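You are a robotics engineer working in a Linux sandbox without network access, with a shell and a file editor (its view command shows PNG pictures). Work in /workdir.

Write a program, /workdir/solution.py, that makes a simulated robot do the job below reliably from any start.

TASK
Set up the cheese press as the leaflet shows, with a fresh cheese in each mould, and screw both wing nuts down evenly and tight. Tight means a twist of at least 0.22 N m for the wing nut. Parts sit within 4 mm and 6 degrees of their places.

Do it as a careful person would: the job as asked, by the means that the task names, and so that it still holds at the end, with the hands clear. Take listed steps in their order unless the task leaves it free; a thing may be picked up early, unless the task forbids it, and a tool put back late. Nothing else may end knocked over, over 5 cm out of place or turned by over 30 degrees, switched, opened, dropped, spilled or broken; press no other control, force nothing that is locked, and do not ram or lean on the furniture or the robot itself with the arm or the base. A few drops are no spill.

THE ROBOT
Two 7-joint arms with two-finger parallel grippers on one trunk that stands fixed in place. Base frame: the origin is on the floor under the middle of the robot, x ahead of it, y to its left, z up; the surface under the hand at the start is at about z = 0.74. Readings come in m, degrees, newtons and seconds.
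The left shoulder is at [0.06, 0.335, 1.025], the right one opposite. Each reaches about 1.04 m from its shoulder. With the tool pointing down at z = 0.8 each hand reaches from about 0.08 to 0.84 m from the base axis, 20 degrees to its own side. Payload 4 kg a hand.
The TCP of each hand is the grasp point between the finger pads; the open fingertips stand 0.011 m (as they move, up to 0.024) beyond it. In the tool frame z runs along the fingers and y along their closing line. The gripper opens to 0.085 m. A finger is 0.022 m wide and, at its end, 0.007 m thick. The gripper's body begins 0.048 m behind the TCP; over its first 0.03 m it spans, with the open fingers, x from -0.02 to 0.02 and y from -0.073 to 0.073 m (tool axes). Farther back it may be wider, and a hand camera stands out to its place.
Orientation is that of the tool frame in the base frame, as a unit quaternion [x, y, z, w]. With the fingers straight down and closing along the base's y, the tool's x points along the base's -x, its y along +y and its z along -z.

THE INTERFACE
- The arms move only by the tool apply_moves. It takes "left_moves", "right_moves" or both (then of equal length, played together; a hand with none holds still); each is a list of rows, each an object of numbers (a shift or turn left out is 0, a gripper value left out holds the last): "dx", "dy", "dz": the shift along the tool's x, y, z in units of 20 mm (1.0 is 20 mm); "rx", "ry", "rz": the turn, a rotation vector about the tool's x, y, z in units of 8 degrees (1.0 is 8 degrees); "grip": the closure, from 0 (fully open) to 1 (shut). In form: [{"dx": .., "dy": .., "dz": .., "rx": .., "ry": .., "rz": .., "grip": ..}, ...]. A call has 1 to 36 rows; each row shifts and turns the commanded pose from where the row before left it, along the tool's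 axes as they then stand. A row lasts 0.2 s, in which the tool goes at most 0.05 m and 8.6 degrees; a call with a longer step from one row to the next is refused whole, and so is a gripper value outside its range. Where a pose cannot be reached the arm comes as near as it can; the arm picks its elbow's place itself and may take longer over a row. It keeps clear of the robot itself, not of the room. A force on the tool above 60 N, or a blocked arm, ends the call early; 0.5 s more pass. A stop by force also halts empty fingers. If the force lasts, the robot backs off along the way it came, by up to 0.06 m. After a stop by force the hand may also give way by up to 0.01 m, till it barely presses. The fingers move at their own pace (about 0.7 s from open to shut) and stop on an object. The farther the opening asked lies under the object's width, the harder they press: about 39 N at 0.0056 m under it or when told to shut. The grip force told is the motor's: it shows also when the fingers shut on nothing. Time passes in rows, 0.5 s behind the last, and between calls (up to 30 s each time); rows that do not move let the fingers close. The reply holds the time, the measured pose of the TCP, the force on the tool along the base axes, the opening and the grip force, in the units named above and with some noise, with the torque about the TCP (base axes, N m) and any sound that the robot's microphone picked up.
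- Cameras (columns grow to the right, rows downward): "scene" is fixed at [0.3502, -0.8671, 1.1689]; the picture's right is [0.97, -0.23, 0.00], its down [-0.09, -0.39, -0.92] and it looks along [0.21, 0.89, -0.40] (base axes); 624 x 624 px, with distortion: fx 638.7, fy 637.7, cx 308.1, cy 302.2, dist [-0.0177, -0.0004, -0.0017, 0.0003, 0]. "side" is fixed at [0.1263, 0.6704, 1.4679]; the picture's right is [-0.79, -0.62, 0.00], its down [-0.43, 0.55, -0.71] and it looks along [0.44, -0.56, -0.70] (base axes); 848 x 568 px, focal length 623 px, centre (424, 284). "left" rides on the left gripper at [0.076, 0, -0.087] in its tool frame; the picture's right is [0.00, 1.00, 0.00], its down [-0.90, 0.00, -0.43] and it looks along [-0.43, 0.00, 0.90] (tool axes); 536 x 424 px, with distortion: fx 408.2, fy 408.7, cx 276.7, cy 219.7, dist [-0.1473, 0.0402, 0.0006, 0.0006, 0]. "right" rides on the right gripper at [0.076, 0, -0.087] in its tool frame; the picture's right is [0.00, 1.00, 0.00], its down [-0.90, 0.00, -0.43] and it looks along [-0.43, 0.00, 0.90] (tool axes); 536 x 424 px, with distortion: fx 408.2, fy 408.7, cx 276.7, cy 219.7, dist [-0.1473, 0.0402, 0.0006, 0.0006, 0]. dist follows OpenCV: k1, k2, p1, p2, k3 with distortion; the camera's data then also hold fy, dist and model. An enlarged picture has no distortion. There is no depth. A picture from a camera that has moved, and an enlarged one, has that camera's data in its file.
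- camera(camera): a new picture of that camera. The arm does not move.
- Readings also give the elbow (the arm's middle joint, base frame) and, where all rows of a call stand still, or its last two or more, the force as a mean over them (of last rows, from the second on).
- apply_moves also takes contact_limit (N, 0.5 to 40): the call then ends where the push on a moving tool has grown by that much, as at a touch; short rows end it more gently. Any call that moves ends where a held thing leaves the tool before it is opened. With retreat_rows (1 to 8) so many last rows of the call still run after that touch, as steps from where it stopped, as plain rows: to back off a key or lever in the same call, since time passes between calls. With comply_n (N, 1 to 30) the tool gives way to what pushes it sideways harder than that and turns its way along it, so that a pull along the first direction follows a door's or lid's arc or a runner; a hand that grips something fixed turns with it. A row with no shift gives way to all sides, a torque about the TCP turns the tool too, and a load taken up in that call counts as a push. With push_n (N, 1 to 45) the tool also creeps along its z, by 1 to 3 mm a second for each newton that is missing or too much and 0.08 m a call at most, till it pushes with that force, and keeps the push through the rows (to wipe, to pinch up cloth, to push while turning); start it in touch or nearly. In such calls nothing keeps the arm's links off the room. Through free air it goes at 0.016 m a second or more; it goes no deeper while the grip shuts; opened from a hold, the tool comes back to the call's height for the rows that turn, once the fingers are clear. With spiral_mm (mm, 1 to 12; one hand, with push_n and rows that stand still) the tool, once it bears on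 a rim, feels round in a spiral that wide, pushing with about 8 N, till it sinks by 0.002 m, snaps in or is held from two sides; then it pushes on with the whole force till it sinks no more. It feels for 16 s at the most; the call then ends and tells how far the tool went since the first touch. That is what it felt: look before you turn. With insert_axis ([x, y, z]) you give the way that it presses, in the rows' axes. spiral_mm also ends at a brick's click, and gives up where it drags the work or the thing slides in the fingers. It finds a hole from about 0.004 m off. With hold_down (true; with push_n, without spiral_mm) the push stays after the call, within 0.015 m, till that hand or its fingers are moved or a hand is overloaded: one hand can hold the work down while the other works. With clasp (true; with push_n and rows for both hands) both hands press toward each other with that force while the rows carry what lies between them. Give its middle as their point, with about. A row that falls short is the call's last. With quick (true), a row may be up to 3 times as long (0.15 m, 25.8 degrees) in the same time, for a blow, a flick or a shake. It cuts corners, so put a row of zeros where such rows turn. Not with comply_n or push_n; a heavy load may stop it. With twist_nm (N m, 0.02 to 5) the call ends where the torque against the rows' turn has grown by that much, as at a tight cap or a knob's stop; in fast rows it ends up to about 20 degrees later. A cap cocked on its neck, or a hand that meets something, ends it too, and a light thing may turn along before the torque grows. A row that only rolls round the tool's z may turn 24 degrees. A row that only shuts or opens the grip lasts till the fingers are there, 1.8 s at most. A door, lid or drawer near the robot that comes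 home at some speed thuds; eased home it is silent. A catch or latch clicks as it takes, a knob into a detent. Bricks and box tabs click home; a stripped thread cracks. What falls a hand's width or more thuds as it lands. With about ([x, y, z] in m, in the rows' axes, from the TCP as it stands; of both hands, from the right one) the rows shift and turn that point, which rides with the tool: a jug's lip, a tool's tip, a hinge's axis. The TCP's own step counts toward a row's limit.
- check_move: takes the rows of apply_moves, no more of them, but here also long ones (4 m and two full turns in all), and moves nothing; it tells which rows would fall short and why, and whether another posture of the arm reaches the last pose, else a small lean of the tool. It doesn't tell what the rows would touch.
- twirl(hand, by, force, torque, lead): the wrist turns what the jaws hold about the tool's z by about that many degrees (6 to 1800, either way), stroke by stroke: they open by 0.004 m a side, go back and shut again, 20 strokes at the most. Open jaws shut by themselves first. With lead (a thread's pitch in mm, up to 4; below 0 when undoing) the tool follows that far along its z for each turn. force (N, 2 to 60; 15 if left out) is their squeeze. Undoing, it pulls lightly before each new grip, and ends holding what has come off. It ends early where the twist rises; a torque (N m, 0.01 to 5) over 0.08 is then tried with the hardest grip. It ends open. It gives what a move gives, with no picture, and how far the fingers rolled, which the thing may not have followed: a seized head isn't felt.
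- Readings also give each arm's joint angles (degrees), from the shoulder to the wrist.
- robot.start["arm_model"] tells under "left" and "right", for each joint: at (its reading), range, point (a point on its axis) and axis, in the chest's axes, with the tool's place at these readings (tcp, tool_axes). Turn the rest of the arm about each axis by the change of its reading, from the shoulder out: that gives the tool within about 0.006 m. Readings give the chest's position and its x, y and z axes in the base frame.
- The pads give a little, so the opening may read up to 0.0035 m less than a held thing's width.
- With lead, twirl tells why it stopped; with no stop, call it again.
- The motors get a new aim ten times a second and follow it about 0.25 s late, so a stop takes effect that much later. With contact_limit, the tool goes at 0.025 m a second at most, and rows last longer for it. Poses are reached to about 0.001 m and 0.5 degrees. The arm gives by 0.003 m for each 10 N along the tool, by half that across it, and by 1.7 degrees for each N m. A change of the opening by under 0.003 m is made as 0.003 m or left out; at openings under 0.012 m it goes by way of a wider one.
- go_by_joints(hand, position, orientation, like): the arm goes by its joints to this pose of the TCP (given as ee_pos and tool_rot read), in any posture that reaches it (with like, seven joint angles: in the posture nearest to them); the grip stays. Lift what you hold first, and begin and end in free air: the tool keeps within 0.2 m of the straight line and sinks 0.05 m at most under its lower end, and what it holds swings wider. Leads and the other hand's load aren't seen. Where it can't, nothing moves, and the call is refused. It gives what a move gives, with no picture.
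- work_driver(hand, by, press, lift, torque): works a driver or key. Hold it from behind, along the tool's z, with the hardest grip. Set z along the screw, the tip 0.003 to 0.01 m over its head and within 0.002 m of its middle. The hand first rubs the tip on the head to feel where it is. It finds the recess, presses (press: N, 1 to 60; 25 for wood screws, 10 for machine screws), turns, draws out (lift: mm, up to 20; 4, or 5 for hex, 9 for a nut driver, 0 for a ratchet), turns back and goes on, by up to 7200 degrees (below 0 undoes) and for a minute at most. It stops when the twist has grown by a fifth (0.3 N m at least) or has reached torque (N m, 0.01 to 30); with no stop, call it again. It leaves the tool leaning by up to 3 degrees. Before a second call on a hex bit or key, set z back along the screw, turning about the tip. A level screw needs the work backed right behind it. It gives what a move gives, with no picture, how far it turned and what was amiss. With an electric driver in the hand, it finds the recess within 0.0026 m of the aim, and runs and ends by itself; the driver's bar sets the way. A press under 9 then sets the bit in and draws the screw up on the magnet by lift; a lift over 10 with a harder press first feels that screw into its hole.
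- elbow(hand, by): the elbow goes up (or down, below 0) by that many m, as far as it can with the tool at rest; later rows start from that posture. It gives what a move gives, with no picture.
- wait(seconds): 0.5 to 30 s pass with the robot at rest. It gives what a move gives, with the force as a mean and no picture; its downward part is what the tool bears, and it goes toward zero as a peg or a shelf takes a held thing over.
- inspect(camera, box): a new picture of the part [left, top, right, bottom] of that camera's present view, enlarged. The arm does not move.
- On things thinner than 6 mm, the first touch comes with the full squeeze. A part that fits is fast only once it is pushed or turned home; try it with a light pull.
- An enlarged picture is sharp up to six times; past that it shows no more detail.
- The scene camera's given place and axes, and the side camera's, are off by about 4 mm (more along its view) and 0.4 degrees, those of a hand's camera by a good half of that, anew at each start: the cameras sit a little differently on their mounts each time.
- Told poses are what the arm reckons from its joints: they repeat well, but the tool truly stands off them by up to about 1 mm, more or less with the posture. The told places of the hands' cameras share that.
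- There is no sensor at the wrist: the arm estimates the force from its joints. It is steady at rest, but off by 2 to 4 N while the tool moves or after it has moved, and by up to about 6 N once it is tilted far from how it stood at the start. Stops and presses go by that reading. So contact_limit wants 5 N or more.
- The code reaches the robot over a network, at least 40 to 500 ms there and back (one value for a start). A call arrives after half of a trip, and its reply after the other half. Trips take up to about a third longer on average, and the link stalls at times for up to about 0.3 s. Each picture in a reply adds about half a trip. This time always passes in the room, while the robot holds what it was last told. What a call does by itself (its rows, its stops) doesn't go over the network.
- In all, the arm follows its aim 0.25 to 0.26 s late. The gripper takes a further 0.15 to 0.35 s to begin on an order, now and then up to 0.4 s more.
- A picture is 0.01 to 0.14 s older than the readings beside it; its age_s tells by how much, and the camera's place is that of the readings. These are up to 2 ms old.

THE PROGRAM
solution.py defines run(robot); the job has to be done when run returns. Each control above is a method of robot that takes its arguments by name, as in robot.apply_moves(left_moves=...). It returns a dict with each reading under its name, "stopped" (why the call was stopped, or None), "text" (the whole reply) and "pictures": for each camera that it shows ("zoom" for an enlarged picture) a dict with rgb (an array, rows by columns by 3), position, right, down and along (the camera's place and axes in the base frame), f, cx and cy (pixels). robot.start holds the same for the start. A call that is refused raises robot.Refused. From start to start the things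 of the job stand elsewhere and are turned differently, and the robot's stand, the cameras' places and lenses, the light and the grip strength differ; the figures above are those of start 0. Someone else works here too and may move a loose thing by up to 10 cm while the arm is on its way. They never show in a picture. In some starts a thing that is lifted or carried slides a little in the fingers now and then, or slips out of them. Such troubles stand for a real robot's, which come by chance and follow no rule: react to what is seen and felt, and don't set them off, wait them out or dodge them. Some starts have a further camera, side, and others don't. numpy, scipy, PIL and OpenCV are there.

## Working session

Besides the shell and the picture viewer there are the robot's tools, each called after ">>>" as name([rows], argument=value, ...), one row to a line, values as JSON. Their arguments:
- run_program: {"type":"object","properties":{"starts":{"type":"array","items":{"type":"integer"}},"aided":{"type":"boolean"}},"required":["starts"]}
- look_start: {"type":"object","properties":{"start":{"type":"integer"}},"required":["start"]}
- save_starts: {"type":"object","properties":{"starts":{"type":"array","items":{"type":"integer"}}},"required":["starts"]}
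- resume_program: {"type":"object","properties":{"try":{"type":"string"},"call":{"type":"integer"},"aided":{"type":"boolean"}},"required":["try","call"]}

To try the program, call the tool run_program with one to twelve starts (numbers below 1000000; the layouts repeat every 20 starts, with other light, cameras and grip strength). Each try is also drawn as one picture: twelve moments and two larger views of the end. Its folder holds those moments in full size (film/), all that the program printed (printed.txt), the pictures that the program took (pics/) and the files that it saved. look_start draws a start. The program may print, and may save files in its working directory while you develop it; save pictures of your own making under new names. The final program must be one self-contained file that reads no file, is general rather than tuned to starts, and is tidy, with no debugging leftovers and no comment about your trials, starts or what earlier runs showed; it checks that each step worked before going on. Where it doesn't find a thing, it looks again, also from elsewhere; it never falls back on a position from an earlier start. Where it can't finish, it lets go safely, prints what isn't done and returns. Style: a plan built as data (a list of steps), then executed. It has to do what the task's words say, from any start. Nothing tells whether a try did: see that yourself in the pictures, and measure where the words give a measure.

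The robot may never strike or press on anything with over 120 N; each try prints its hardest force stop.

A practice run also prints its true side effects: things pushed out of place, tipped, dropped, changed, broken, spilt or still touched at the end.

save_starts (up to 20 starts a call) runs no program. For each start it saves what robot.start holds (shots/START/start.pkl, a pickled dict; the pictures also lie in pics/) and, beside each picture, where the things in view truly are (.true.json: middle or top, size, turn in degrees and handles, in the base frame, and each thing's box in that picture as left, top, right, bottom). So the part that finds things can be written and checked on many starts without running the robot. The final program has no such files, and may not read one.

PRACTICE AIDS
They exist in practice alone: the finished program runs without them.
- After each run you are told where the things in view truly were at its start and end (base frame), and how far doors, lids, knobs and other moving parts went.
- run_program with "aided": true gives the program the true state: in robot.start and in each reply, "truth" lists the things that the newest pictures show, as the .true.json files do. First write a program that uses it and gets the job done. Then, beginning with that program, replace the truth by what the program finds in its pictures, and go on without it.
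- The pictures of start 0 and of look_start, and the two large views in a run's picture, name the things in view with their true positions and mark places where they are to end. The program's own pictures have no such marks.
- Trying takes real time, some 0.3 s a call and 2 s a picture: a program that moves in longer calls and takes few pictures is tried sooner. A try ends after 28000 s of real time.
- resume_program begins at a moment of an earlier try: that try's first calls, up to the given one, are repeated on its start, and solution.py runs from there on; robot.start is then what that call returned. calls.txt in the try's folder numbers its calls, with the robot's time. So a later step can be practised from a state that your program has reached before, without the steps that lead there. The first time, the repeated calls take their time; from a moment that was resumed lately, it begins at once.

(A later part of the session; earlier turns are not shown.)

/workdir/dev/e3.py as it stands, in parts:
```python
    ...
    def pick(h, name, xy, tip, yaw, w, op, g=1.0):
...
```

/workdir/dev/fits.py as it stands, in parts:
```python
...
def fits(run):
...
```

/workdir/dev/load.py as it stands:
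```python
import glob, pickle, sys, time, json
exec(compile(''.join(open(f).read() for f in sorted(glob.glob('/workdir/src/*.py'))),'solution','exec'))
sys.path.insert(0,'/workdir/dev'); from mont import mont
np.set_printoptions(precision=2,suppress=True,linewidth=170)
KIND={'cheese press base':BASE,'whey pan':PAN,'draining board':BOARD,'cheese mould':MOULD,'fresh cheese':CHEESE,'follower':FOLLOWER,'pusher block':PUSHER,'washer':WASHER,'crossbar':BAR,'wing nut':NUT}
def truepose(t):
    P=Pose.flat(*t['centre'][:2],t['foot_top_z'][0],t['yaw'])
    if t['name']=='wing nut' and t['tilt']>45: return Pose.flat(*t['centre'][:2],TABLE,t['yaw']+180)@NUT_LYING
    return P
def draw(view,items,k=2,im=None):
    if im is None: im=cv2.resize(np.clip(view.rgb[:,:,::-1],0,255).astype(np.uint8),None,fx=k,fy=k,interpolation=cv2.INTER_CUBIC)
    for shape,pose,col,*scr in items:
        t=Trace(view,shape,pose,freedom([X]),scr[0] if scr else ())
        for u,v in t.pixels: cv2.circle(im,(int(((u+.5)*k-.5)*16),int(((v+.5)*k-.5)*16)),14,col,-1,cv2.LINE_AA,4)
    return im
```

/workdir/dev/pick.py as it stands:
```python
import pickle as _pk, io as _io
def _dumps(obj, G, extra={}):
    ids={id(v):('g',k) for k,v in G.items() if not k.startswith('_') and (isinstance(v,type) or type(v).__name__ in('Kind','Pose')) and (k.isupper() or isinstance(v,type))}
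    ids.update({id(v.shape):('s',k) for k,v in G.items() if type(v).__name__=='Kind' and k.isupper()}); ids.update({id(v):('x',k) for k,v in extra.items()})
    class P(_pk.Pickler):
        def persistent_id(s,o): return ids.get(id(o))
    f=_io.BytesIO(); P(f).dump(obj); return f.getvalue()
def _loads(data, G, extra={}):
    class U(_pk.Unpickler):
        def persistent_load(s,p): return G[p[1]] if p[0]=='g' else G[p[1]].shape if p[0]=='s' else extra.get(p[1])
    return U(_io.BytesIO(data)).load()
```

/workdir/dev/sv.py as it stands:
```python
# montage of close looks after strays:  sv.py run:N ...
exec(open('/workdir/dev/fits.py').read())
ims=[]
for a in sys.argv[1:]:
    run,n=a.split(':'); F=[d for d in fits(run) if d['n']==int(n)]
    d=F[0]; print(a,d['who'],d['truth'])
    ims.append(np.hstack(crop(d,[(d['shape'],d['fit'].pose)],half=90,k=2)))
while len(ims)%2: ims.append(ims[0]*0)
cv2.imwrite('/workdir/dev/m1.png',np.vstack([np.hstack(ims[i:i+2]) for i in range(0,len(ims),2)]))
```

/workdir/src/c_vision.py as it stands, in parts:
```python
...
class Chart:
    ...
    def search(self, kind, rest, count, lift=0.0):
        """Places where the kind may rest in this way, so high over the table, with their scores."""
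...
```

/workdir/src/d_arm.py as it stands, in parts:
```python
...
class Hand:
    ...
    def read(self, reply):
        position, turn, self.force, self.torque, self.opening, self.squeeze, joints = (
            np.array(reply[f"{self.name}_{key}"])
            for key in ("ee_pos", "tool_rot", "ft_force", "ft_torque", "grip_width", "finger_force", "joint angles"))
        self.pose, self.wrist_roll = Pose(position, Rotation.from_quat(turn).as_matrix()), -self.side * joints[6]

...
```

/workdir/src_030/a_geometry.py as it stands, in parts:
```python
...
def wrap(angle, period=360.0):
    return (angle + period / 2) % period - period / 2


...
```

View /workdir/dev/m1.png

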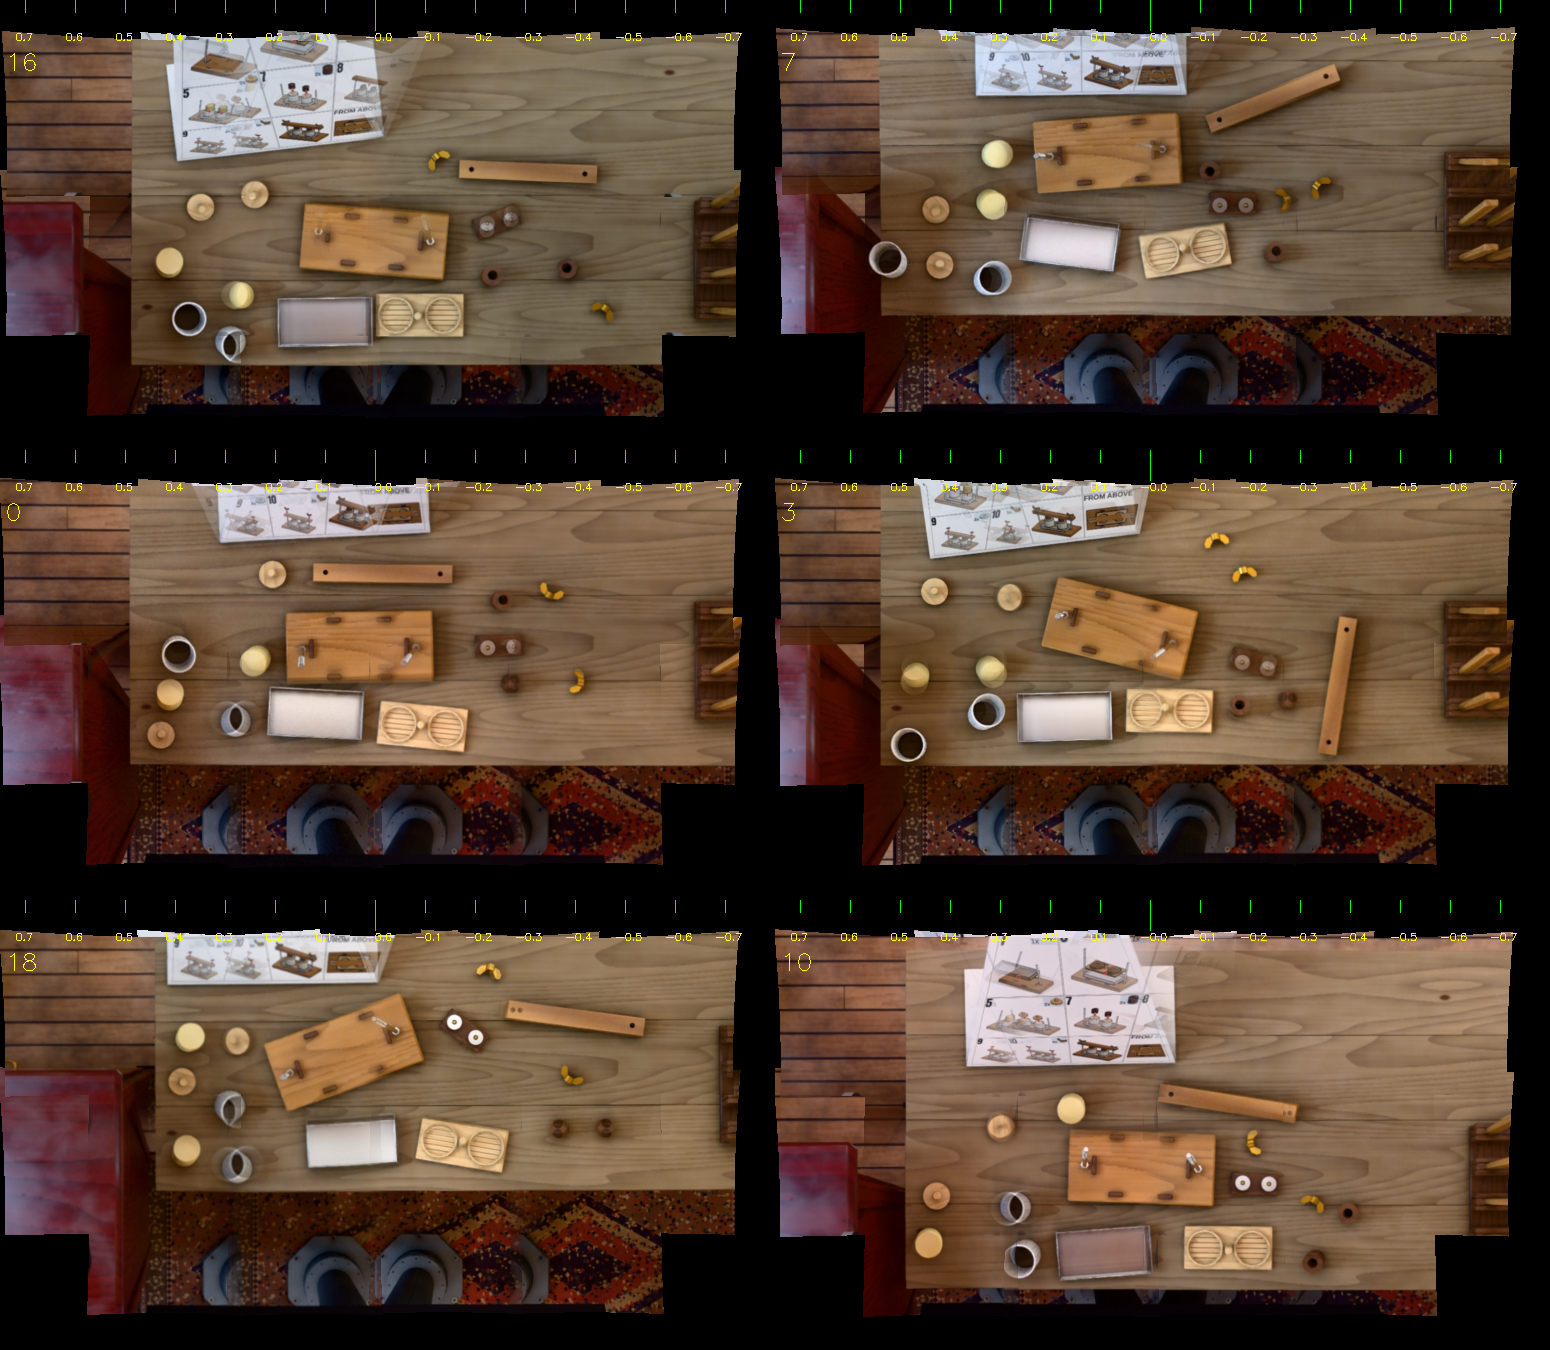

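```bash
cd /workdir; sed -i "s/\[(d\['shape'\],d\['fit'\].pose)\]/[(d['shape'],d['fit'].pose,(0,255,0))]/" dev/sv.py; python dev/sv.py 032_start24:64 032_start25:92 032_start28:76 032_start28:81 032_start28:82 032_start34:77 032_start21:89 032_start20:31 | cut -c1-200;  for s in 36 21; do echo == $s; tail -16 runs/032_start$s/log.txt | cut -c1-200; done
```

```text
032_start24:64 examine {'name': 'follower', 'centre': [0.697, 0.177, 0.756], 'size': [0.052, 0.052, 0.031], 'yaw': 37.0, 'tilt': 0, 'foot_top_z': [0.74, 0.771]}
032_start25:92 examine {'name': 'follower', 'centre': [0.423, 0.346, 0.756], 'size': [0.052, 0.052, 0.031], 'yaw': -43.0, 'tilt': 0, 'foot_top_z': [0.74, 0.771]}
032_start28:76 examine None
032_start28:81 examine None
032_start28:82 examine None
032_start34:77 examine {'name': 'pusher block', 'centre': [0.269, -0.492, 0.024], 'size': [0.038, 0.038, 0.03], 'yaw': -70.0, 'tilt': 90, 'foot_top_z': [0.001, 0.046]}
032_start21:89 examine {'name': 'crossbar', 'centre': [0.622, -0.058, 0.786], 'size': [0.276, 0.034, 0.02], 'yaw': 159.0, 'tilt': 114, 'foot_top_z': [0.74, 0.831]}
032_start20:31 examine {'name': 'cheese mould', 'centre': [0.688, 0.445, 0.77], 'size': [0.06, 0.06, 0.05], 'yaw': 154.0, 'tilt': 90, 'foot_top_z': [0.729, 0.811]}
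== 36
289 794s  pick pusher block left cost 0.3 (338 147 773) yaw 150 lean 0 -> (516 -45 867) yaw 130 lean 0 fine
292 813s    #83 locate pusher block q 0.65 seen 1.06 doubt 0.15 dist 180 moved (0.5 0.7 0.0) (0.0 0.0 0.0) err(1.0 -0.0 0.0) tilt 0.0/0
293 818s    feel off (0.0 -0.4 -0.1) rot (0.1 -0.0 -0.1) F [-0.3  1.   1.6]
296 823s    held 0.0368 19.3
298 826s    #84 check_hold pusher block q 0.77 seen 0.79 doubt 0.50 dist 137 moved (-0.7 0.8 -0.8) (-0.2 -0.2 -0.0) err(0.8 -0.2 -0.8) tilt 0.4/0
298 826s    #84 check_hold pusher block q 0.84 seen 0.77 doubt 0.53 dist 137 moved (-1.3 1.5 -1.6) (0.3 0.2 0.0) err(0.3 0.4 -1.5) tilt 0.2/0
298 826s    #84 locate follower q 0.57 seen 0.81 doubt 0.14 dist 163 moved (1.7 -0.6 0.0) (0.0 0.0 0.0) err(0.5 0.1 -0.5) tilt 0.0/0
300 832s    feel off (-0.2 0.3 -0.2) rot (-0.2 -0.0 0.2) F [0.5 0.3 2.1]
301 832s    #85 check_hold pusher block q 0.84 seen 0.80 doubt 0.42 dist 139 moved (-0.0 0.0 -0.0) (0.0 0.0 -0.0) err(-0.1 0.2 -2.3) tilt 0.4/0
301 832s    #85 check_hold pusher block q 0.84 seen 0.77 doubt 0.51 dist 139 moved (-0.1 0.0 -0.1) (0.0 0.0 -0.0) err(-0.1 0.2 -2.3) tilt 0.3/0
302 835s    feel off (-0.2 0.3 -0.6) rot (-0.1 0.0 0.2) F [0.5 1.  1.4]
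303 835s    #86 check_hold pusher block q 0.82 seen 0.71 doubt 0.55 dist 139 moved (-0.0 0.1 -0.0) (0.1 0.1 -0.0) err(-0.2 0.1 -2.2) tilt 0.3/0
303 835s    #86 check_hold pusher block q 0.83 seen 0.77 doubt 0.52 dist 139 moved (0.0 -0.0 0.1) (-0.0 -0.0 0.0) err(-0.1 0.0 -2.1) tilt 0.4/0
307 840s    #87 examine pusher block q 0.78 seen 1.06 doubt 0.57 dist 165 moved (0.3 0.4 -2.4) (0.2 0.2 0.0) err(0.5 0.8 -2.4) tilt 0.3/0
307 840s    #87 examine pusher block q 0.53 seen 1.06 doubt 0.16 dist 165 moved (1.0 -0.8 0.0) (0.0 0.0 0.0) err(1.2 -0.4 0.0) tilt 0.0/0
307 840s DONE 9 fit the right pusher block cpu 242
== 21
242 611s    #73 locate crossbar q 0.82 seen 0.46 doubt 0.25 dist 208 moved (0.4 -0.9 0.0) (0.0 0.0 -0.2) err(1.2 -0.0 0.0) dyaw 0.4 tilt 0.0/0
243 617s    feel off (0.3 0.3 0.3) rot (-0.1 0.2 -0.1) F [ 1.  -1.2  2.4]
246 621s    held 0.0339 40.6
246 621s DROP crossbar row 16 of 34
247 627s TROUBLE Slipped the crossbar slipped out of the fingers
256 645s  stray crossbar truly (622 -58 786) tilt 114 | err(-8.1 -4.0 -7.5) dyaw -0.0 tilt 92.0/114 awry cpu 21
259 676s    #77 examine crossbar q 0.53 seen 0.30 doubt 4.12 dist 185 moved (-6.8 -1.7 -11.8) (11.9 1.8 -4.9) err(-15.7 -5.1 -21.1) dyaw -5.7 tilt 102.1/114
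259 676s TROUBLE Missing the crossbar is not where it was
265 686s  stray crossbar truly (622 -58 786) tilt 114 | err(21.5 -11.2 -9.0) dyaw -0.9 tilt 97.2/114 awry cpu 11
267 702s    #81 examine crossbar q 0.78 seen 0.31 doubt 2.17 dist 186 moved (-4.6 3.9 5.9) (17.5 -5.7 -3.8) err(16.6 -6.3 -6.1) dyaw -5.3 tilt 115.4/114
267 702s TROUBLE Missing the crossbar is not where it was
273 712s  stray crossbar truly (622 -58 786) tilt 114 | err(29.4 -14.4 -12.2) dyaw -0.9 tilt 96.9/114 awry cpu 11
275 730s    #85 examine crossbar q 0.75 seen 0.32 doubt 2.12 dist 186 moved (0.0 2.6 6.6) (17.6 -6.3 -3.6) err(29.1 -10.8 -8.7) dyaw -4.9 tilt 115.5/114
275 730s TROUBLE Missing the crossbar is not where it was
281 740s  stray crossbar truly (622 -58 786) tilt 114 | err(2.5 -4.4 -6.3) dyaw -0.9 tilt 96.8/114 awry cpu 11
283 758s    #89 examine crossbar q 0.87 seen 0.31 doubt 1.86 dist 186 moved (-1.5 3.1 6.5) (17.6 -6.3 -3.8) err(0.8 -0.2 -2.9) dyaw -5.1 tilt 115.5/114
```

View /workdir/dev/m1.png

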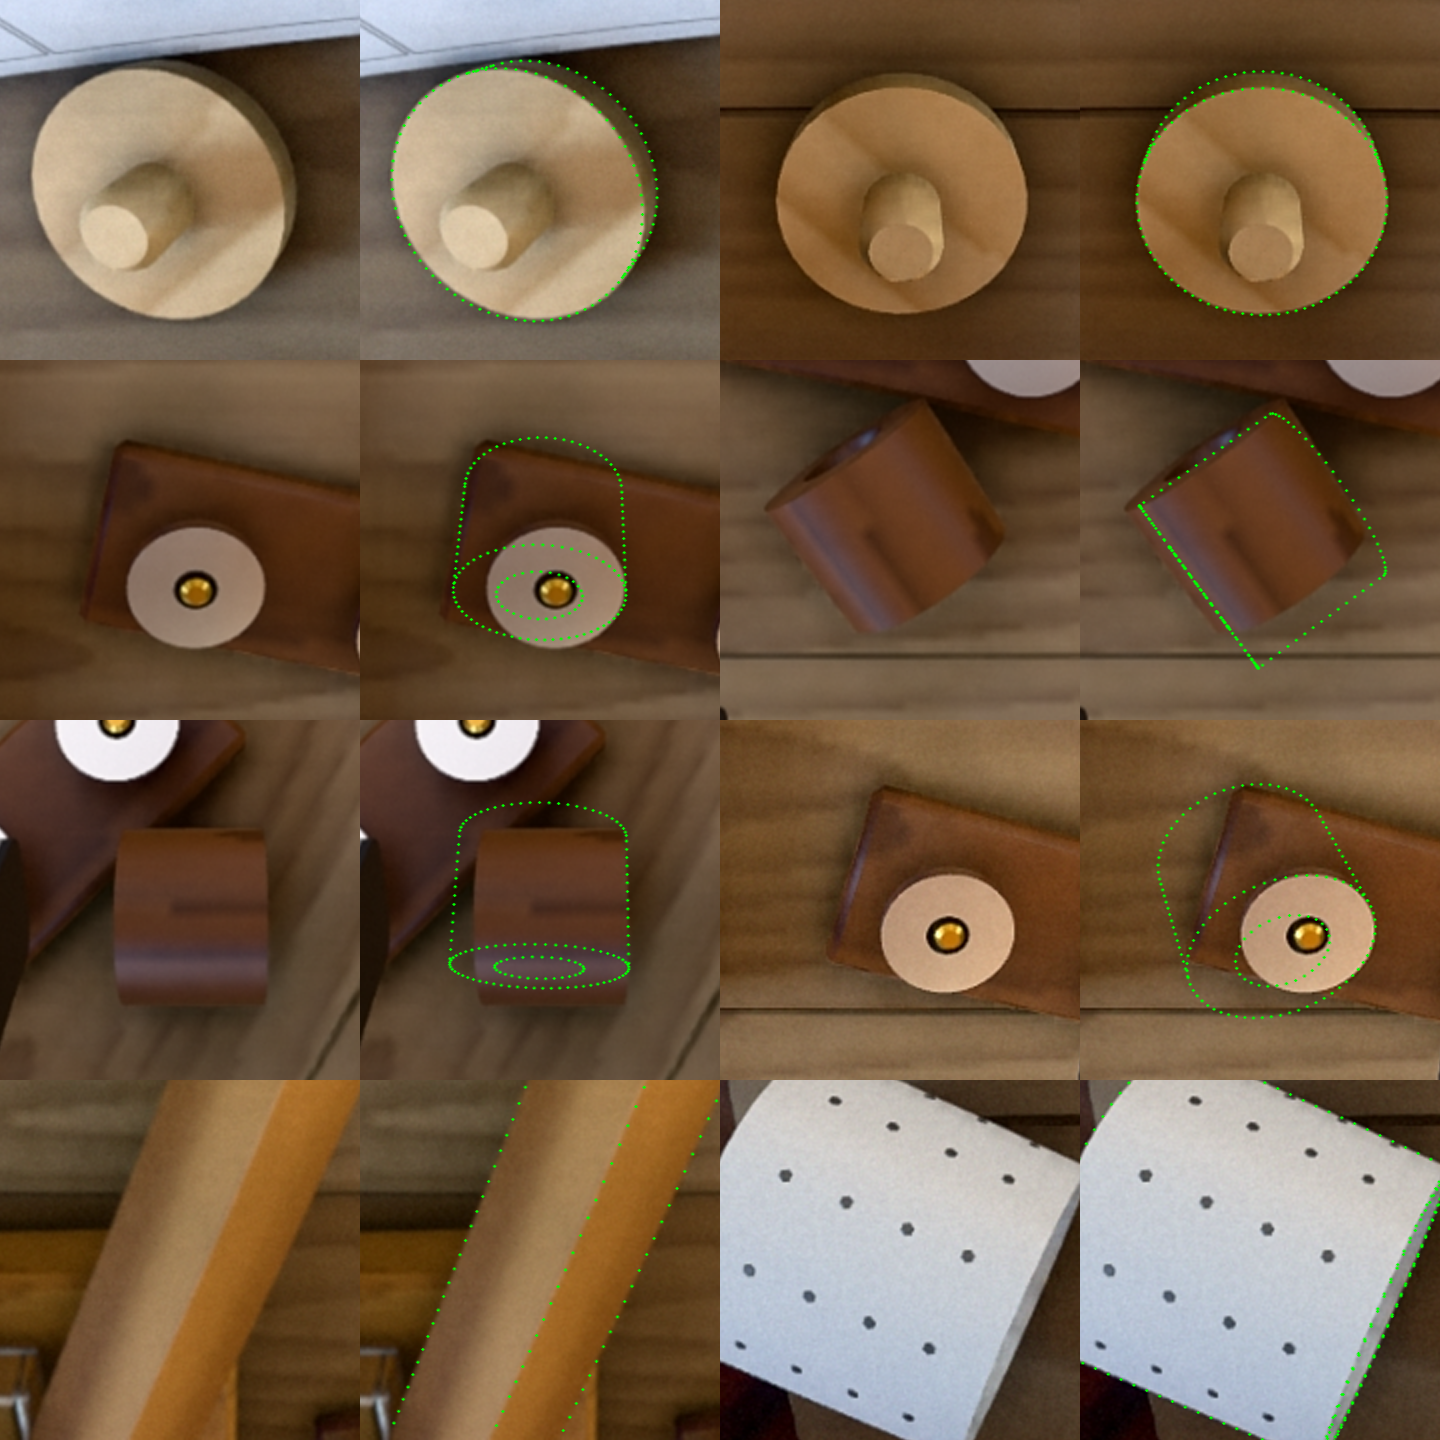

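```bash
cd /workdir; for f in runs/0{23,24,25,26,27,28,29,30,32}_*/log.txt; do awk -v f=$f '/DROP/{d=1} /TROUBLE/{ if(!d && /Slipped|Missing/) print f, $0; d=0 }' $f | cut -c1-130 | head -6; done 2>/dev/null | head -60; for s in 11 10 3; do echo == $s; grep -E 'stroke|stop|TROUBLE|DONE 1[5-9]' runs/030_start$s/log.txt | tail -22 | cut -c1-170; done
```

```text
runs/023_start0/log.txt 34 84s TROUBLE Slipped the whey pan slipped out of the fingers
runs/023_start0/log.txt 344 706s TROUBLE Slipped the wing nut slipped out of the fingers
runs/023_start3/log.txt 65 161s TROUBLE Missing the mould is not where it was
runs/023_start3/log.txt 169 395s TROUBLE Slipped the pusher block slipped out of the fingers
runs/027_start0/log.txt 368 760s TROUBLE Slipped the wing nut slipped out of the fingers
runs/027_start0/log.txt 404 842s TROUBLE Missing the wing nut is not where it was
runs/027_start0/log.txt 426 898s TROUBLE Slipped the wing nut slipped out of the fingers
runs/028_start1/log.txt 102 247s TROUBLE Missing the rod is not where it was
runs/028_start1/log.txt 161 375s TROUBLE Slipped the wing nut slipped out of the fingers
runs/028_start11/log.txt 179 431s TROUBLE Slipped the wing nut slipped out of the fingers
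runs/028_start19/log.txt 103 241s TROUBLE Missing the wing nut is not where it was
runs/028_start19/log.txt 184 420s TROUBLE Slipped the wing nut slipped out of the fingers
runs/028_start2/log.txt 93 244s TROUBLE Missing the wing nut is not where it was
runs/028_start4/log.txt 89 210s TROUBLE Missing the wing nut is not where it was
runs/028_start5/log.txt 185 427s TROUBLE Slipped the wing nut slipped out of the fingers
runs/028_start8/log.txt 103 238s TROUBLE Missing the rod is not where it was
runs/028_start8/log.txt 150 331s TROUBLE Missing the wing nut is not where it was
runs/030_start0/log.txt 95 194s TROUBLE Slipped the mould slipped out of the fingers
runs/030_start1/log.txt 307 627s TROUBLE Missing the wing nut is not where it was
runs/030_start1/log.txt 321 664s TROUBLE Missing the wing nut is not where it was
runs/030_start1/log.txt 336 704s TROUBLE Missing the wing nut is not where it was
runs/030_start10/log.txt 315 663s TROUBLE Missing the wing nut is not where it was
runs/030_start10/log.txt 329 703s TROUBLE Missing the wing nut is not where it was
runs/030_start11/log.txt 404 932s TROUBLE Slipped the wing nut slipped out of the fingers
runs/030_start14/log.txt 74 166s TROUBLE Slipped the mould slipped out of the fingers
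runs/030_start14/log.txt 99 211s TROUBLE Missing the mould is not where it was
runs/030_start14/log.txt 141 276s TROUBLE Missing the mould is not where it was
runs/030_start2/log.txt 322 728s TROUBLE Missing the wing nut is not where it was
runs/030_start2/log.txt 336 771s TROUBLE Missing the wing nut is not where it was
runs/030_start4/log.txt 310 646s TROUBLE Missing the wing nut is not where it was
runs/030_start4/log.txt 323 678s TROUBLE Missing the wing nut is not where it was
runs/030_start4/log.txt 336 712s TROUBLE Missing the wing nut is not where it was
runs/030_start5/log.txt 121 260s TROUBLE Missing the cheese is not where it was
runs/030_start7/log.txt 326 638s TROUBLE Missing the wing nut is not where it was
runs/030_start7/log.txt 341 677s TROUBLE Missing the wing nut is not where it was
runs/030_start8/log.txt 49 114s TROUBLE Missing the draining board is not where it was
runs/030_start8/log.txt 302 589s TROUBLE Slipped the wing nut slipped out of the fingers
runs/032_start21/log.txt 259 676s TROUBLE Missing the crossbar is not where it was
runs/032_start21/log.txt 267 702s TROUBLE Missing the crossbar is not where it was
runs/032_start21/log.txt 275 730s TROUBLE Missing the crossbar is not where it was
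runs/032_start25/log.txt 209 476s TROUBLE Missing the cheese is not where it was
runs/032_start25/log.txt 259 612s TROUBLE Slipped the follower slipped out of the fingers
runs/032_start25/log.txt 271 665s TROUBLE Missing the follower is not where it was
runs/032_start28/log.txt 100 273s TROUBLE Missing the mould is not where it was
runs/032_start34/log.txt 204 504s TROUBLE Missing the pusher block is not where it was
runs/032_start34/log.txt 214 542s TROUBLE Missing the pusher block is not where it was
== 11
720 1793s    stop stopped in row 11 (left hand): the torque grew by the amount asked F [0.8, -1.8, -1.8] Tz 0.36
721 1794s    stop stopped in row 3 (left hand): the held thing left the tool F [0.1, -1.6, -2.5] Tz -0.01
722 1796s  stroke y 178 (40.0 1.2 0.5) z 886.94 twist 0.40 err(-0.9 0.0 -0.6) dyaw -4.3 tilt 0.0/0
727 1811s    stop stopped in row 20 (left hand): the torque grew by the amount asked F [1.2, -1.5, -1.7] Tz 0.3
728 1812s    stop stopped in row 3 (left hand): the held thing left the tool F [0.7, -2.5, -2.5] Tz 0.09
729 1814s  stroke y -52 (40.0 1.2 0.5) z 887.26 twist 0.14 err(0.0 0.1 -0.2) dyaw -3.6 tilt 0.0/0
734 1826s    stop stopped in row 11 (left hand): the torque grew by the amount asked F [0.1, -0.4, -2.9] Tz 0.29
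735 1828s    stop stopped in row 3 (left hand): the held thing left the tool F [0.8, -1.2, -2.6] Tz 0.03
736 1829s  stroke y 178 (40.0 1.2 0.5) z 886.92 twist 0.21 err(-0.8 0.0 -0.6) dyaw -4.5 tilt 0.0/0
741 1841s    stop stopped in row 12 (left hand): the torque grew by the amount asked F [1.9, -2.2, -2.6] Tz 0.32
742 1843s    stop stopped in row 4 (left hand): the held thing left the tool F [1.9, -1.3, -3.6] Tz 0.06
743 1844s  stroke y -52 (40.0 1.2 0.5) z 887.24 twist 0.28 err(0.2 0.0 -0.3) dyaw -3.9 tilt 0.0/0
748 1857s    stop stopped in row 12 (left hand): the torque grew by the amount asked F [1.2, -2.3, -1.0] Tz 0.62
749 1859s    stop stopped in row 6 (left hand): the held thing left the tool F [0.7, 0.1, -3.0] Tz 0.09
750 1860s  stroke y 178 (40.0 1.2 0.5) z 886.91 twist 0.58 err(-0.9 -0.0 -0.6) dyaw -4.5 tilt 0.0/0
755 1873s    stop stopped in row 13 (left hand): the torque grew by the amount asked F [0.8, -1.1, -2.1] Tz 0.32
756 1875s    stop stopped in row 3 (left hand): the held thing left the tool F [0.6, -2.3, -1.9] Tz 0.08
757 1876s  stroke y -52 (40.0 1.2 0.5) z 887.21 twist 0.26 err(-0.0 -0.2 -0.3) dyaw -3.6 tilt 0.0/0
762 1889s    stop stopped in row 10 (left hand): the torque grew by the amount asked F [1.4, -1.1, -2.7] Tz 0.32
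763 1890s    stop stopped in row 3 (left hand): the held thing left the tool F [0.3, -2.0, -3.6] Tz 0.14
764 1891s  stroke y 178 (40.0 1.2 0.5) z 886.90 twist 0.26 err(-0.9 -0.1 -0.6) dyaw -3.3 tilt 0.0/0
764 1891s DONE 19 tighten both nuts cpu 105
== 10
540 1313s  stroke y -99 (100.0 3.0 0.3) z 887.52 twist 0.38 err(-0.2 -0.9 0.0) dyaw 1.0 tilt 0.0/0
545 1329s    stop stopped in row 18 (left hand): the torque grew by the amount asked F [-0.9, 1.1, 1.4] Tz 0.06
546 1331s  stroke y 131 (100.0 3.0 0.3) z 887.06 twist -0.01 err(-0.1 -1.0 -0.4) dyaw 0.4 tilt 0.0/0
551 1341s    stop stopped in row 5 (left hand): the torque grew by the amount asked F [-2.3, -1.8, 2.3] Tz 0.38
552 1342s    stop stopped in row 2 (left hand): the held thing left the tool F [-2.4, 0.4, -0.4] Tz 0.13
553 1343s  stroke y -99 (100.0 3.0 0.3) z 887.51 twist 0.27 err(-0.4 -1.0 0.0) dyaw 1.4 tilt 0.0/0
558 1354s    stop stopped in row 5 (left hand): the torque grew by the amount asked F [-2.0, -2.0, 2.1] Tz 0.61
559 1355s    stop stopped in row 5 (left hand): the held thing left the tool F [-1.9, 1.7, 1.2] Tz -0.01
560 1356s  stroke y 131 (100.0 3.0 0.3) z 887.05 twist 0.52 err(-0.4 -1.0 -0.4) dyaw -3.6 tilt 0.0/0
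560 1356s DONE 18 draw both nuts snug cpu 78
565 1370s    stop stopped in row 20 (left hand): the torque grew by the amount asked F [-0.6, -0.3, 0.0] Tz 0.53
566 1372s    stop stopped in row 3 (left hand): the held thing left the tool F [-1.1, 1.4, 1.3] Tz 0.07
567 1373s  stroke y -99 (40.0 1.2 0.5) z 887.46 twist 0.47 err(-0.3 -1.0 -0.0) dyaw 4.5 tilt 0.0/0
572 1384s    stop stopped in row 9 (left hand): the torque grew by the amount asked F [-1.1, 0.4, -0.2] Tz 0.67
573 1385s    stop stopped in row 4 (left hand): the held thing left the tool F [-1.6, 0.9, -0.6] Tz 0.07
574 1386s  stroke y 131 (40.0 1.2 0.5) z 887.05 twist 0.60 err(-0.4 -0.9 -0.5) dyaw -1.8 tilt 0.0/0
579 1402s    stop stopped in row 26 (left hand): the torque grew by the amount asked F [-1.4, -0.2, 2.7] Tz 0.54
580 1404s  stroke y -99 (40.0 1.2 0.5) z 887.38 twist 0.34 err(-0.6 -0.8 -0.1) dyaw 1.1 tilt 0.0/0
585 1416s    stop stopped in row 10 (left hand): the torque grew by the amount asked F [-2.5, 0.8, 0.9] Tz 0.65
586 1418s    stop stopped in row 6 (left hand): the held thing left the tool F [-1.8, 1.2, 0.8] Tz 0.02
587 1419s  stroke y 131 (40.0 1.2 0.5) z 887.04 twist 0.58 err(-0.4 -1.1 -0.5) dyaw -2.4 tilt 0.0/0
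587 1419s DONE 19 tighten both nuts cpu 79
== 3
543 1431s    stop stopped in row 9 (right hand): the torque grew by the amount asked F [-0.4, -0.7, 0.7] Tz 0.4
544 1432s    stop stopped in row 2 (right hand): the held thing left the tool F [-1.4, 0.7, -0.9] Tz 0.02
545 1433s  stroke y -55 (40.0 1.2 0.5) z 887.06 twist 0.50 err(1.1 0.1 0.6) dyaw -1.0 tilt 0.0/0
553 1463s  stroke y 168 (40.0 1.2 0.5) z 887.32 twist 0.00 err(-0.1 -0.5 -0.2) dyaw 1.5 tilt 0.0/0
559 1479s    stop stopped in row 10 (right hand): the torque grew by the amount asked F [-0.6, -1.0, -1.8] Tz 0.53
560 1481s    stop stopped in row 4 (right hand): the held thing left the tool F [-1.8, 0.2, -2.6] Tz -0.1
561 1482s  stroke y -55 (40.0 1.2 0.5) z 887.05 twist 0.54 err(0.9 0.3 0.6) dyaw -2.0 tilt 0.0/0
567 1505s    stop stopped in row 36 (left hand): the torque grew by the amount asked F [-3.6, 0.5, -0.4] Tz 0.17
568 1507s  stroke y 167 (40.0 1.2 0.5) z 887.20 twist 0.22 err(-0.6 -0.7 -0.3) dyaw 0.1 tilt 0.0/0
574 1524s    stop stopped in row 10 (right hand): the torque grew by the amount asked F [-1.4, -0.1, -0.8] Tz 0.42
575 1526s    stop stopped in row 4 (right hand): the held thing left the tool F [-0.8, -0.5, -2.4] Tz -0.2
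576 1527s  stroke y -55 (40.0 1.2 0.5) z 887.04 twist 0.46 err(1.1 0.2 0.5) dyaw -1.2 tilt 0.0/0
582 1543s    stop stopped in row 9 (left hand): the torque grew by the amount asked F [-1.6, 0.5, -0.8] Tz 0.51
583 1544s    stop stopped in row 5 (left hand): the held thing left the tool F [-2.3, 2.4, 1.1] Tz -0.16
584 1545s  stroke y 167 (40.0 1.2 0.5) z 887.20 twist 0.66 err(-0.8 -0.5 -0.3) dyaw 6.6 tilt 0.0/0
590 1562s    stop stopped in row 9 (right hand): the torque grew by the amount asked F [-1.9, -0.1, -0.1] Tz 0.46
591 1563s    stop stopped in row 5 (right hand): the held thing left the tool F [-0.3, 1.0, -0.8] Tz -0.19
592 1564s  stroke y -55 (40.0 1.2 0.5) z 887.04 twist 0.60 err(1.1 0.2 0.5) dyaw -1.6 tilt 0.0/0
598 1584s    stop stopped in row 17 (left hand): the torque grew by the amount asked F [-3.4, 3.7, -1.5] Tz 0.28
599 1586s    stop stopped in row 6 (left hand): the held thing left the tool F [-2.6, 1.5, -0.1] Tz -0.15
600 1587s  stroke y 167 (40.0 1.2 0.5) z 887.17 twist 0.36 err(-0.9 -0.6 -0.3) dyaw -2.1 tilt 0.0/0
600 1587s DONE 19 tighten both nuts cpu 62
```

```bash
cd /workdir; cat > dev/qt.py <<'E'
# true nut angle per stroke
exec(open('/workdir/dev/load.py').read()); exec(open('/workdir/dev/pick.py').read())
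import re
for run in sys.argv[1:]:
    f=open(f'/workdir/runs/{run}/fits.pkl','rb'); T={}
    while True:
        try: d=_loads(pickle.load(f),globals())
        except EOFError: break
        T[d['pic'][0]]=d['truth']
    rows={}; n=None; last=None; tz=''
    for l in open(f'/workdir/runs/{run}/log.txt'):
        m=re.search(r'#(\d+) locate wing nut',l)
        if m: n=int(m[1]); tz=''
        m=re.search(r'stop stopped in row (\d+).*torque grew.*Tz (\S+)',l)
        if m: tz='r%s'%m[1]
        m=re.search(r'stroke y (\S+) \((\S+) (\S+) (\S+)\) z (\S+) twist (\S+)',l)
        if m and float(m[3])<10:
            side=min(rows,key=lambda y:abs(y-float(m[1])),default=999)
            if abs(side-float(m[1]))>50: side=float(m[1])
            rows.setdefault(side,[]).append((T[n]['yaw'],m[2][:-2],tz,m[6]))
    print(run)
    for y,r in rows.items():
        print('  ',y,' '.join('%s:%s%s/%s'%(b[1],'%+d'%(wrap(b[0]-a[0]-(60 if False else 0),180) if False else (b[0]-a[0]+20)%180-20 if False else -((a[0]-b[0]+20)%180-20)) if a else '',b[2],b[3]) for a,b in [(None,r[0])][:0]+[]) or ' '.join('[%s %s %s]%s'%(a[1],a[2],a[3],' %d°'%((a[0]-b[0]+20)%180-20) if b else '') for a,b in zip(r,r[1:]+[None])))
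E
python dev/qt.py 030_start11 030_start10 030_start3 030_start2 030_start4 030_start5 030_start7 030_start8 030_start16; grep -n "stop stopped" runs/030_start11/log.txt | grep -v -E "torque grew|left the tool|CONTACT"
```

```text
030_start11
   -52.0 [100  0.00] 77° [100  0.00] 100° [100  0.00] 79° [100 r25 0.11] 62° [100 r11 0.18] 22° [100 r4 0.22] 0° [40 r9 0.33] 1° [40 r8 0.24] 0° [40 r16 0.29] 7° [40 r10 0.43] 1° [40 r10 0.39] 0° [40 r10 0.28] 0° [40 r14 0.26] 5° [40 r20 0.14] 10° [40 r12 0.28] 2° [40 r13 0.26]
   178.0 [100  0.00] 103° [100  0.00] 89° [100  0.00] 100° [100  0.00] 78° [100 r24 0.04] 61° [100 r13 0.20] 25° [40 r9 0.27] 0° [40 r9 0.33] 0° [40 r9 0.37] 0° [40 r10 0.12] 0° [40 r11 0.55] 0° [40 r10 0.22] 0° [40 r11 0.40] 0° [40 r11 0.21] 0° [40 r12 0.58] 0° [40 r10 0.26]
030_start10
   -99.0 [100  0.00] 71° [100  0.00] 99° [100  0.00] 87° [100 r24 0.21] 64° [100 r5 0.13] 5° [100 r5 0.38] 4° [100 r5 0.27] 4° [40 r20 0.47] 19° [40 r26 0.34]
   131.0 [100  0.00] 99° [100  0.00] 86° [100  0.00] 100° [100  0.00] 86° [100 r15 0.06] 42° [100 r18 -0.01] 44° [100 r5 0.52] 0° [40 r9 0.60] 0° [40 r10 0.58]
030_start3
   -54.0 [100  0.00] 102° [100  0.00] 82° [100  0.00] 108° [100  0.00] 76° [100 r25 0.24] 64° [100 r11 0.24] 27° [100 r6 0.32] 6° [40 r9 0.50] -1° [40 r10 0.54] -1° [40 r10 0.46] 2° [40 r9 0.60]
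   168.0 [100  0.00] 100° [100  0.00] 99° [100  0.00] 101° [100 r5 0.28] 9° [100 r5 -0.11] 11° [100 r9 0.06] 19° [100 r5 0.33] 10° [40  0.00] 40° [40 r36 0.22] 33° [40 r9 0.66] 8° [40 r17 0.36]
030_start2
   -150.0 [100  0.00] 89° [100  0.00] 100° [100  0.00] 79° [100 r18 0.24] 48° [100 r5 0.18] 11° [40  0.00] 41° [40 r25 0.50] 28° [40 r9 0.54] 8° [40 r9 0.52]
   79.0 [100  0.00] 99° [100  0.00] 91° [100  0.00] 100° [100  0.00] 77° [100 r16 0.24] 38° [40  0.00] 42° [40 r19 -0.01] 15° [40 r10 0.57] 0° [40 r10 0.55]
030_start4
   33.0 [100  0.00] 74° [100  0.00] 100° [100  0.00] 79° [100 r19 0.20] 52° [100 r13 0.24] 31° [40 r19 0.33] 18° [40  0.00] 39° [40 r9 0.48] 10° [40 r9 0.53]
   263.0 [100  0.00] 101° [100  0.00] 84° [100  0.00] 100° [100  0.00] 79° [100 r20 0.18] 53° [40  0.00] 40° [40 r10 0.61] 0° [40 r9 0.70] 0° [40 r9 0.60]
030_start5
   -144.0 [100  0.00] 99° [100  0.00] 100° [100  0.00] 99° [100  0.00] 85° [100 r34 -0.07] 88° [100 r5 0.57] 0° [40 r9 0.45] 0° [40 r9 0.58] 0° [40 r9 0.54]
   87.0 [100  0.00] 100° [100  0.00] 87° [100  0.00] 99° [100 r18 0.15] 44° [100 r5 0.38] 9° [100 r5 0.36] 11° [40  0.00] 42° [40 r15 0.43] 11° [40 r26 0.48]
030_start7
   -32.0 [100  0.00] 99° [100  0.00] 104° [100  0.00] 105° [100 r5 0.23] 8° [100 r4 0.28] 6° [100 r4 0.21] 0° [40  0.00] 41° [40 r7 0.19] 2° [40 r9 0.54] 5° [40 r9 0.53]
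   198.0 [100  0.00] 99° [100  0.00] 99° [100  0.00] 99° [100  0.00] 86° [100 r6 0.02] 10° [100 r4 0.29] 0° [40 r11 0.57] 0° [40 r10 0.83] 0° [40 r9 0.38] 0° [40 r10 0.50]
030_start8
   -162.0 [100  0.00] 100° [100  0.00] 84° [100  0.00] 99° [100 r5 0.08] 4° [100 r5 0.17] 5° [40  0.00] 41° [40  0.00] 40° [40 r9 0.45] 9° [40 r9 0.49]
   67.0 [100  0.00] 101° [100  0.00] 101° [100  0.00] 99° [100  0.00] 98° [100 r15 0.51] 32° [40 r10 0.62] 0° [40 r9 0.66] 0° [40 r9 0.53] 0° [40 r9 0.59]
030_start16
   -112.0 [100  0.00] 83° [100  0.00] 100° [100  0.00] 80° [100 r36 0.21] 101° [100 r5 0.15] 11° [100 r4 0.35] 2° [40  0.00] 39° [40 r8 0.48] 9° [40 r8 0.48]
   116.0 [100  0.00] 102° [100  0.00] 100° [100  0.00] 99° [100  0.00] 84° [100 r16 0.27] 42° [100 r5 0.32] 5° [40  0.00] 41° [40 r10 0.65] 1° [40 r9 0.48]
225:247 519s    stop stopped in row 2 (right hand): it sank and bears again, or is held from two sides F [-0.3, 0.1, 3.5] Tz 0.11
345:379 860s    stop stopped in row 1 (right hand): the force on the tool passed its limit at 60 N (the readings are F [-0.6, -1.2, 1.1] Tz 0.06
```

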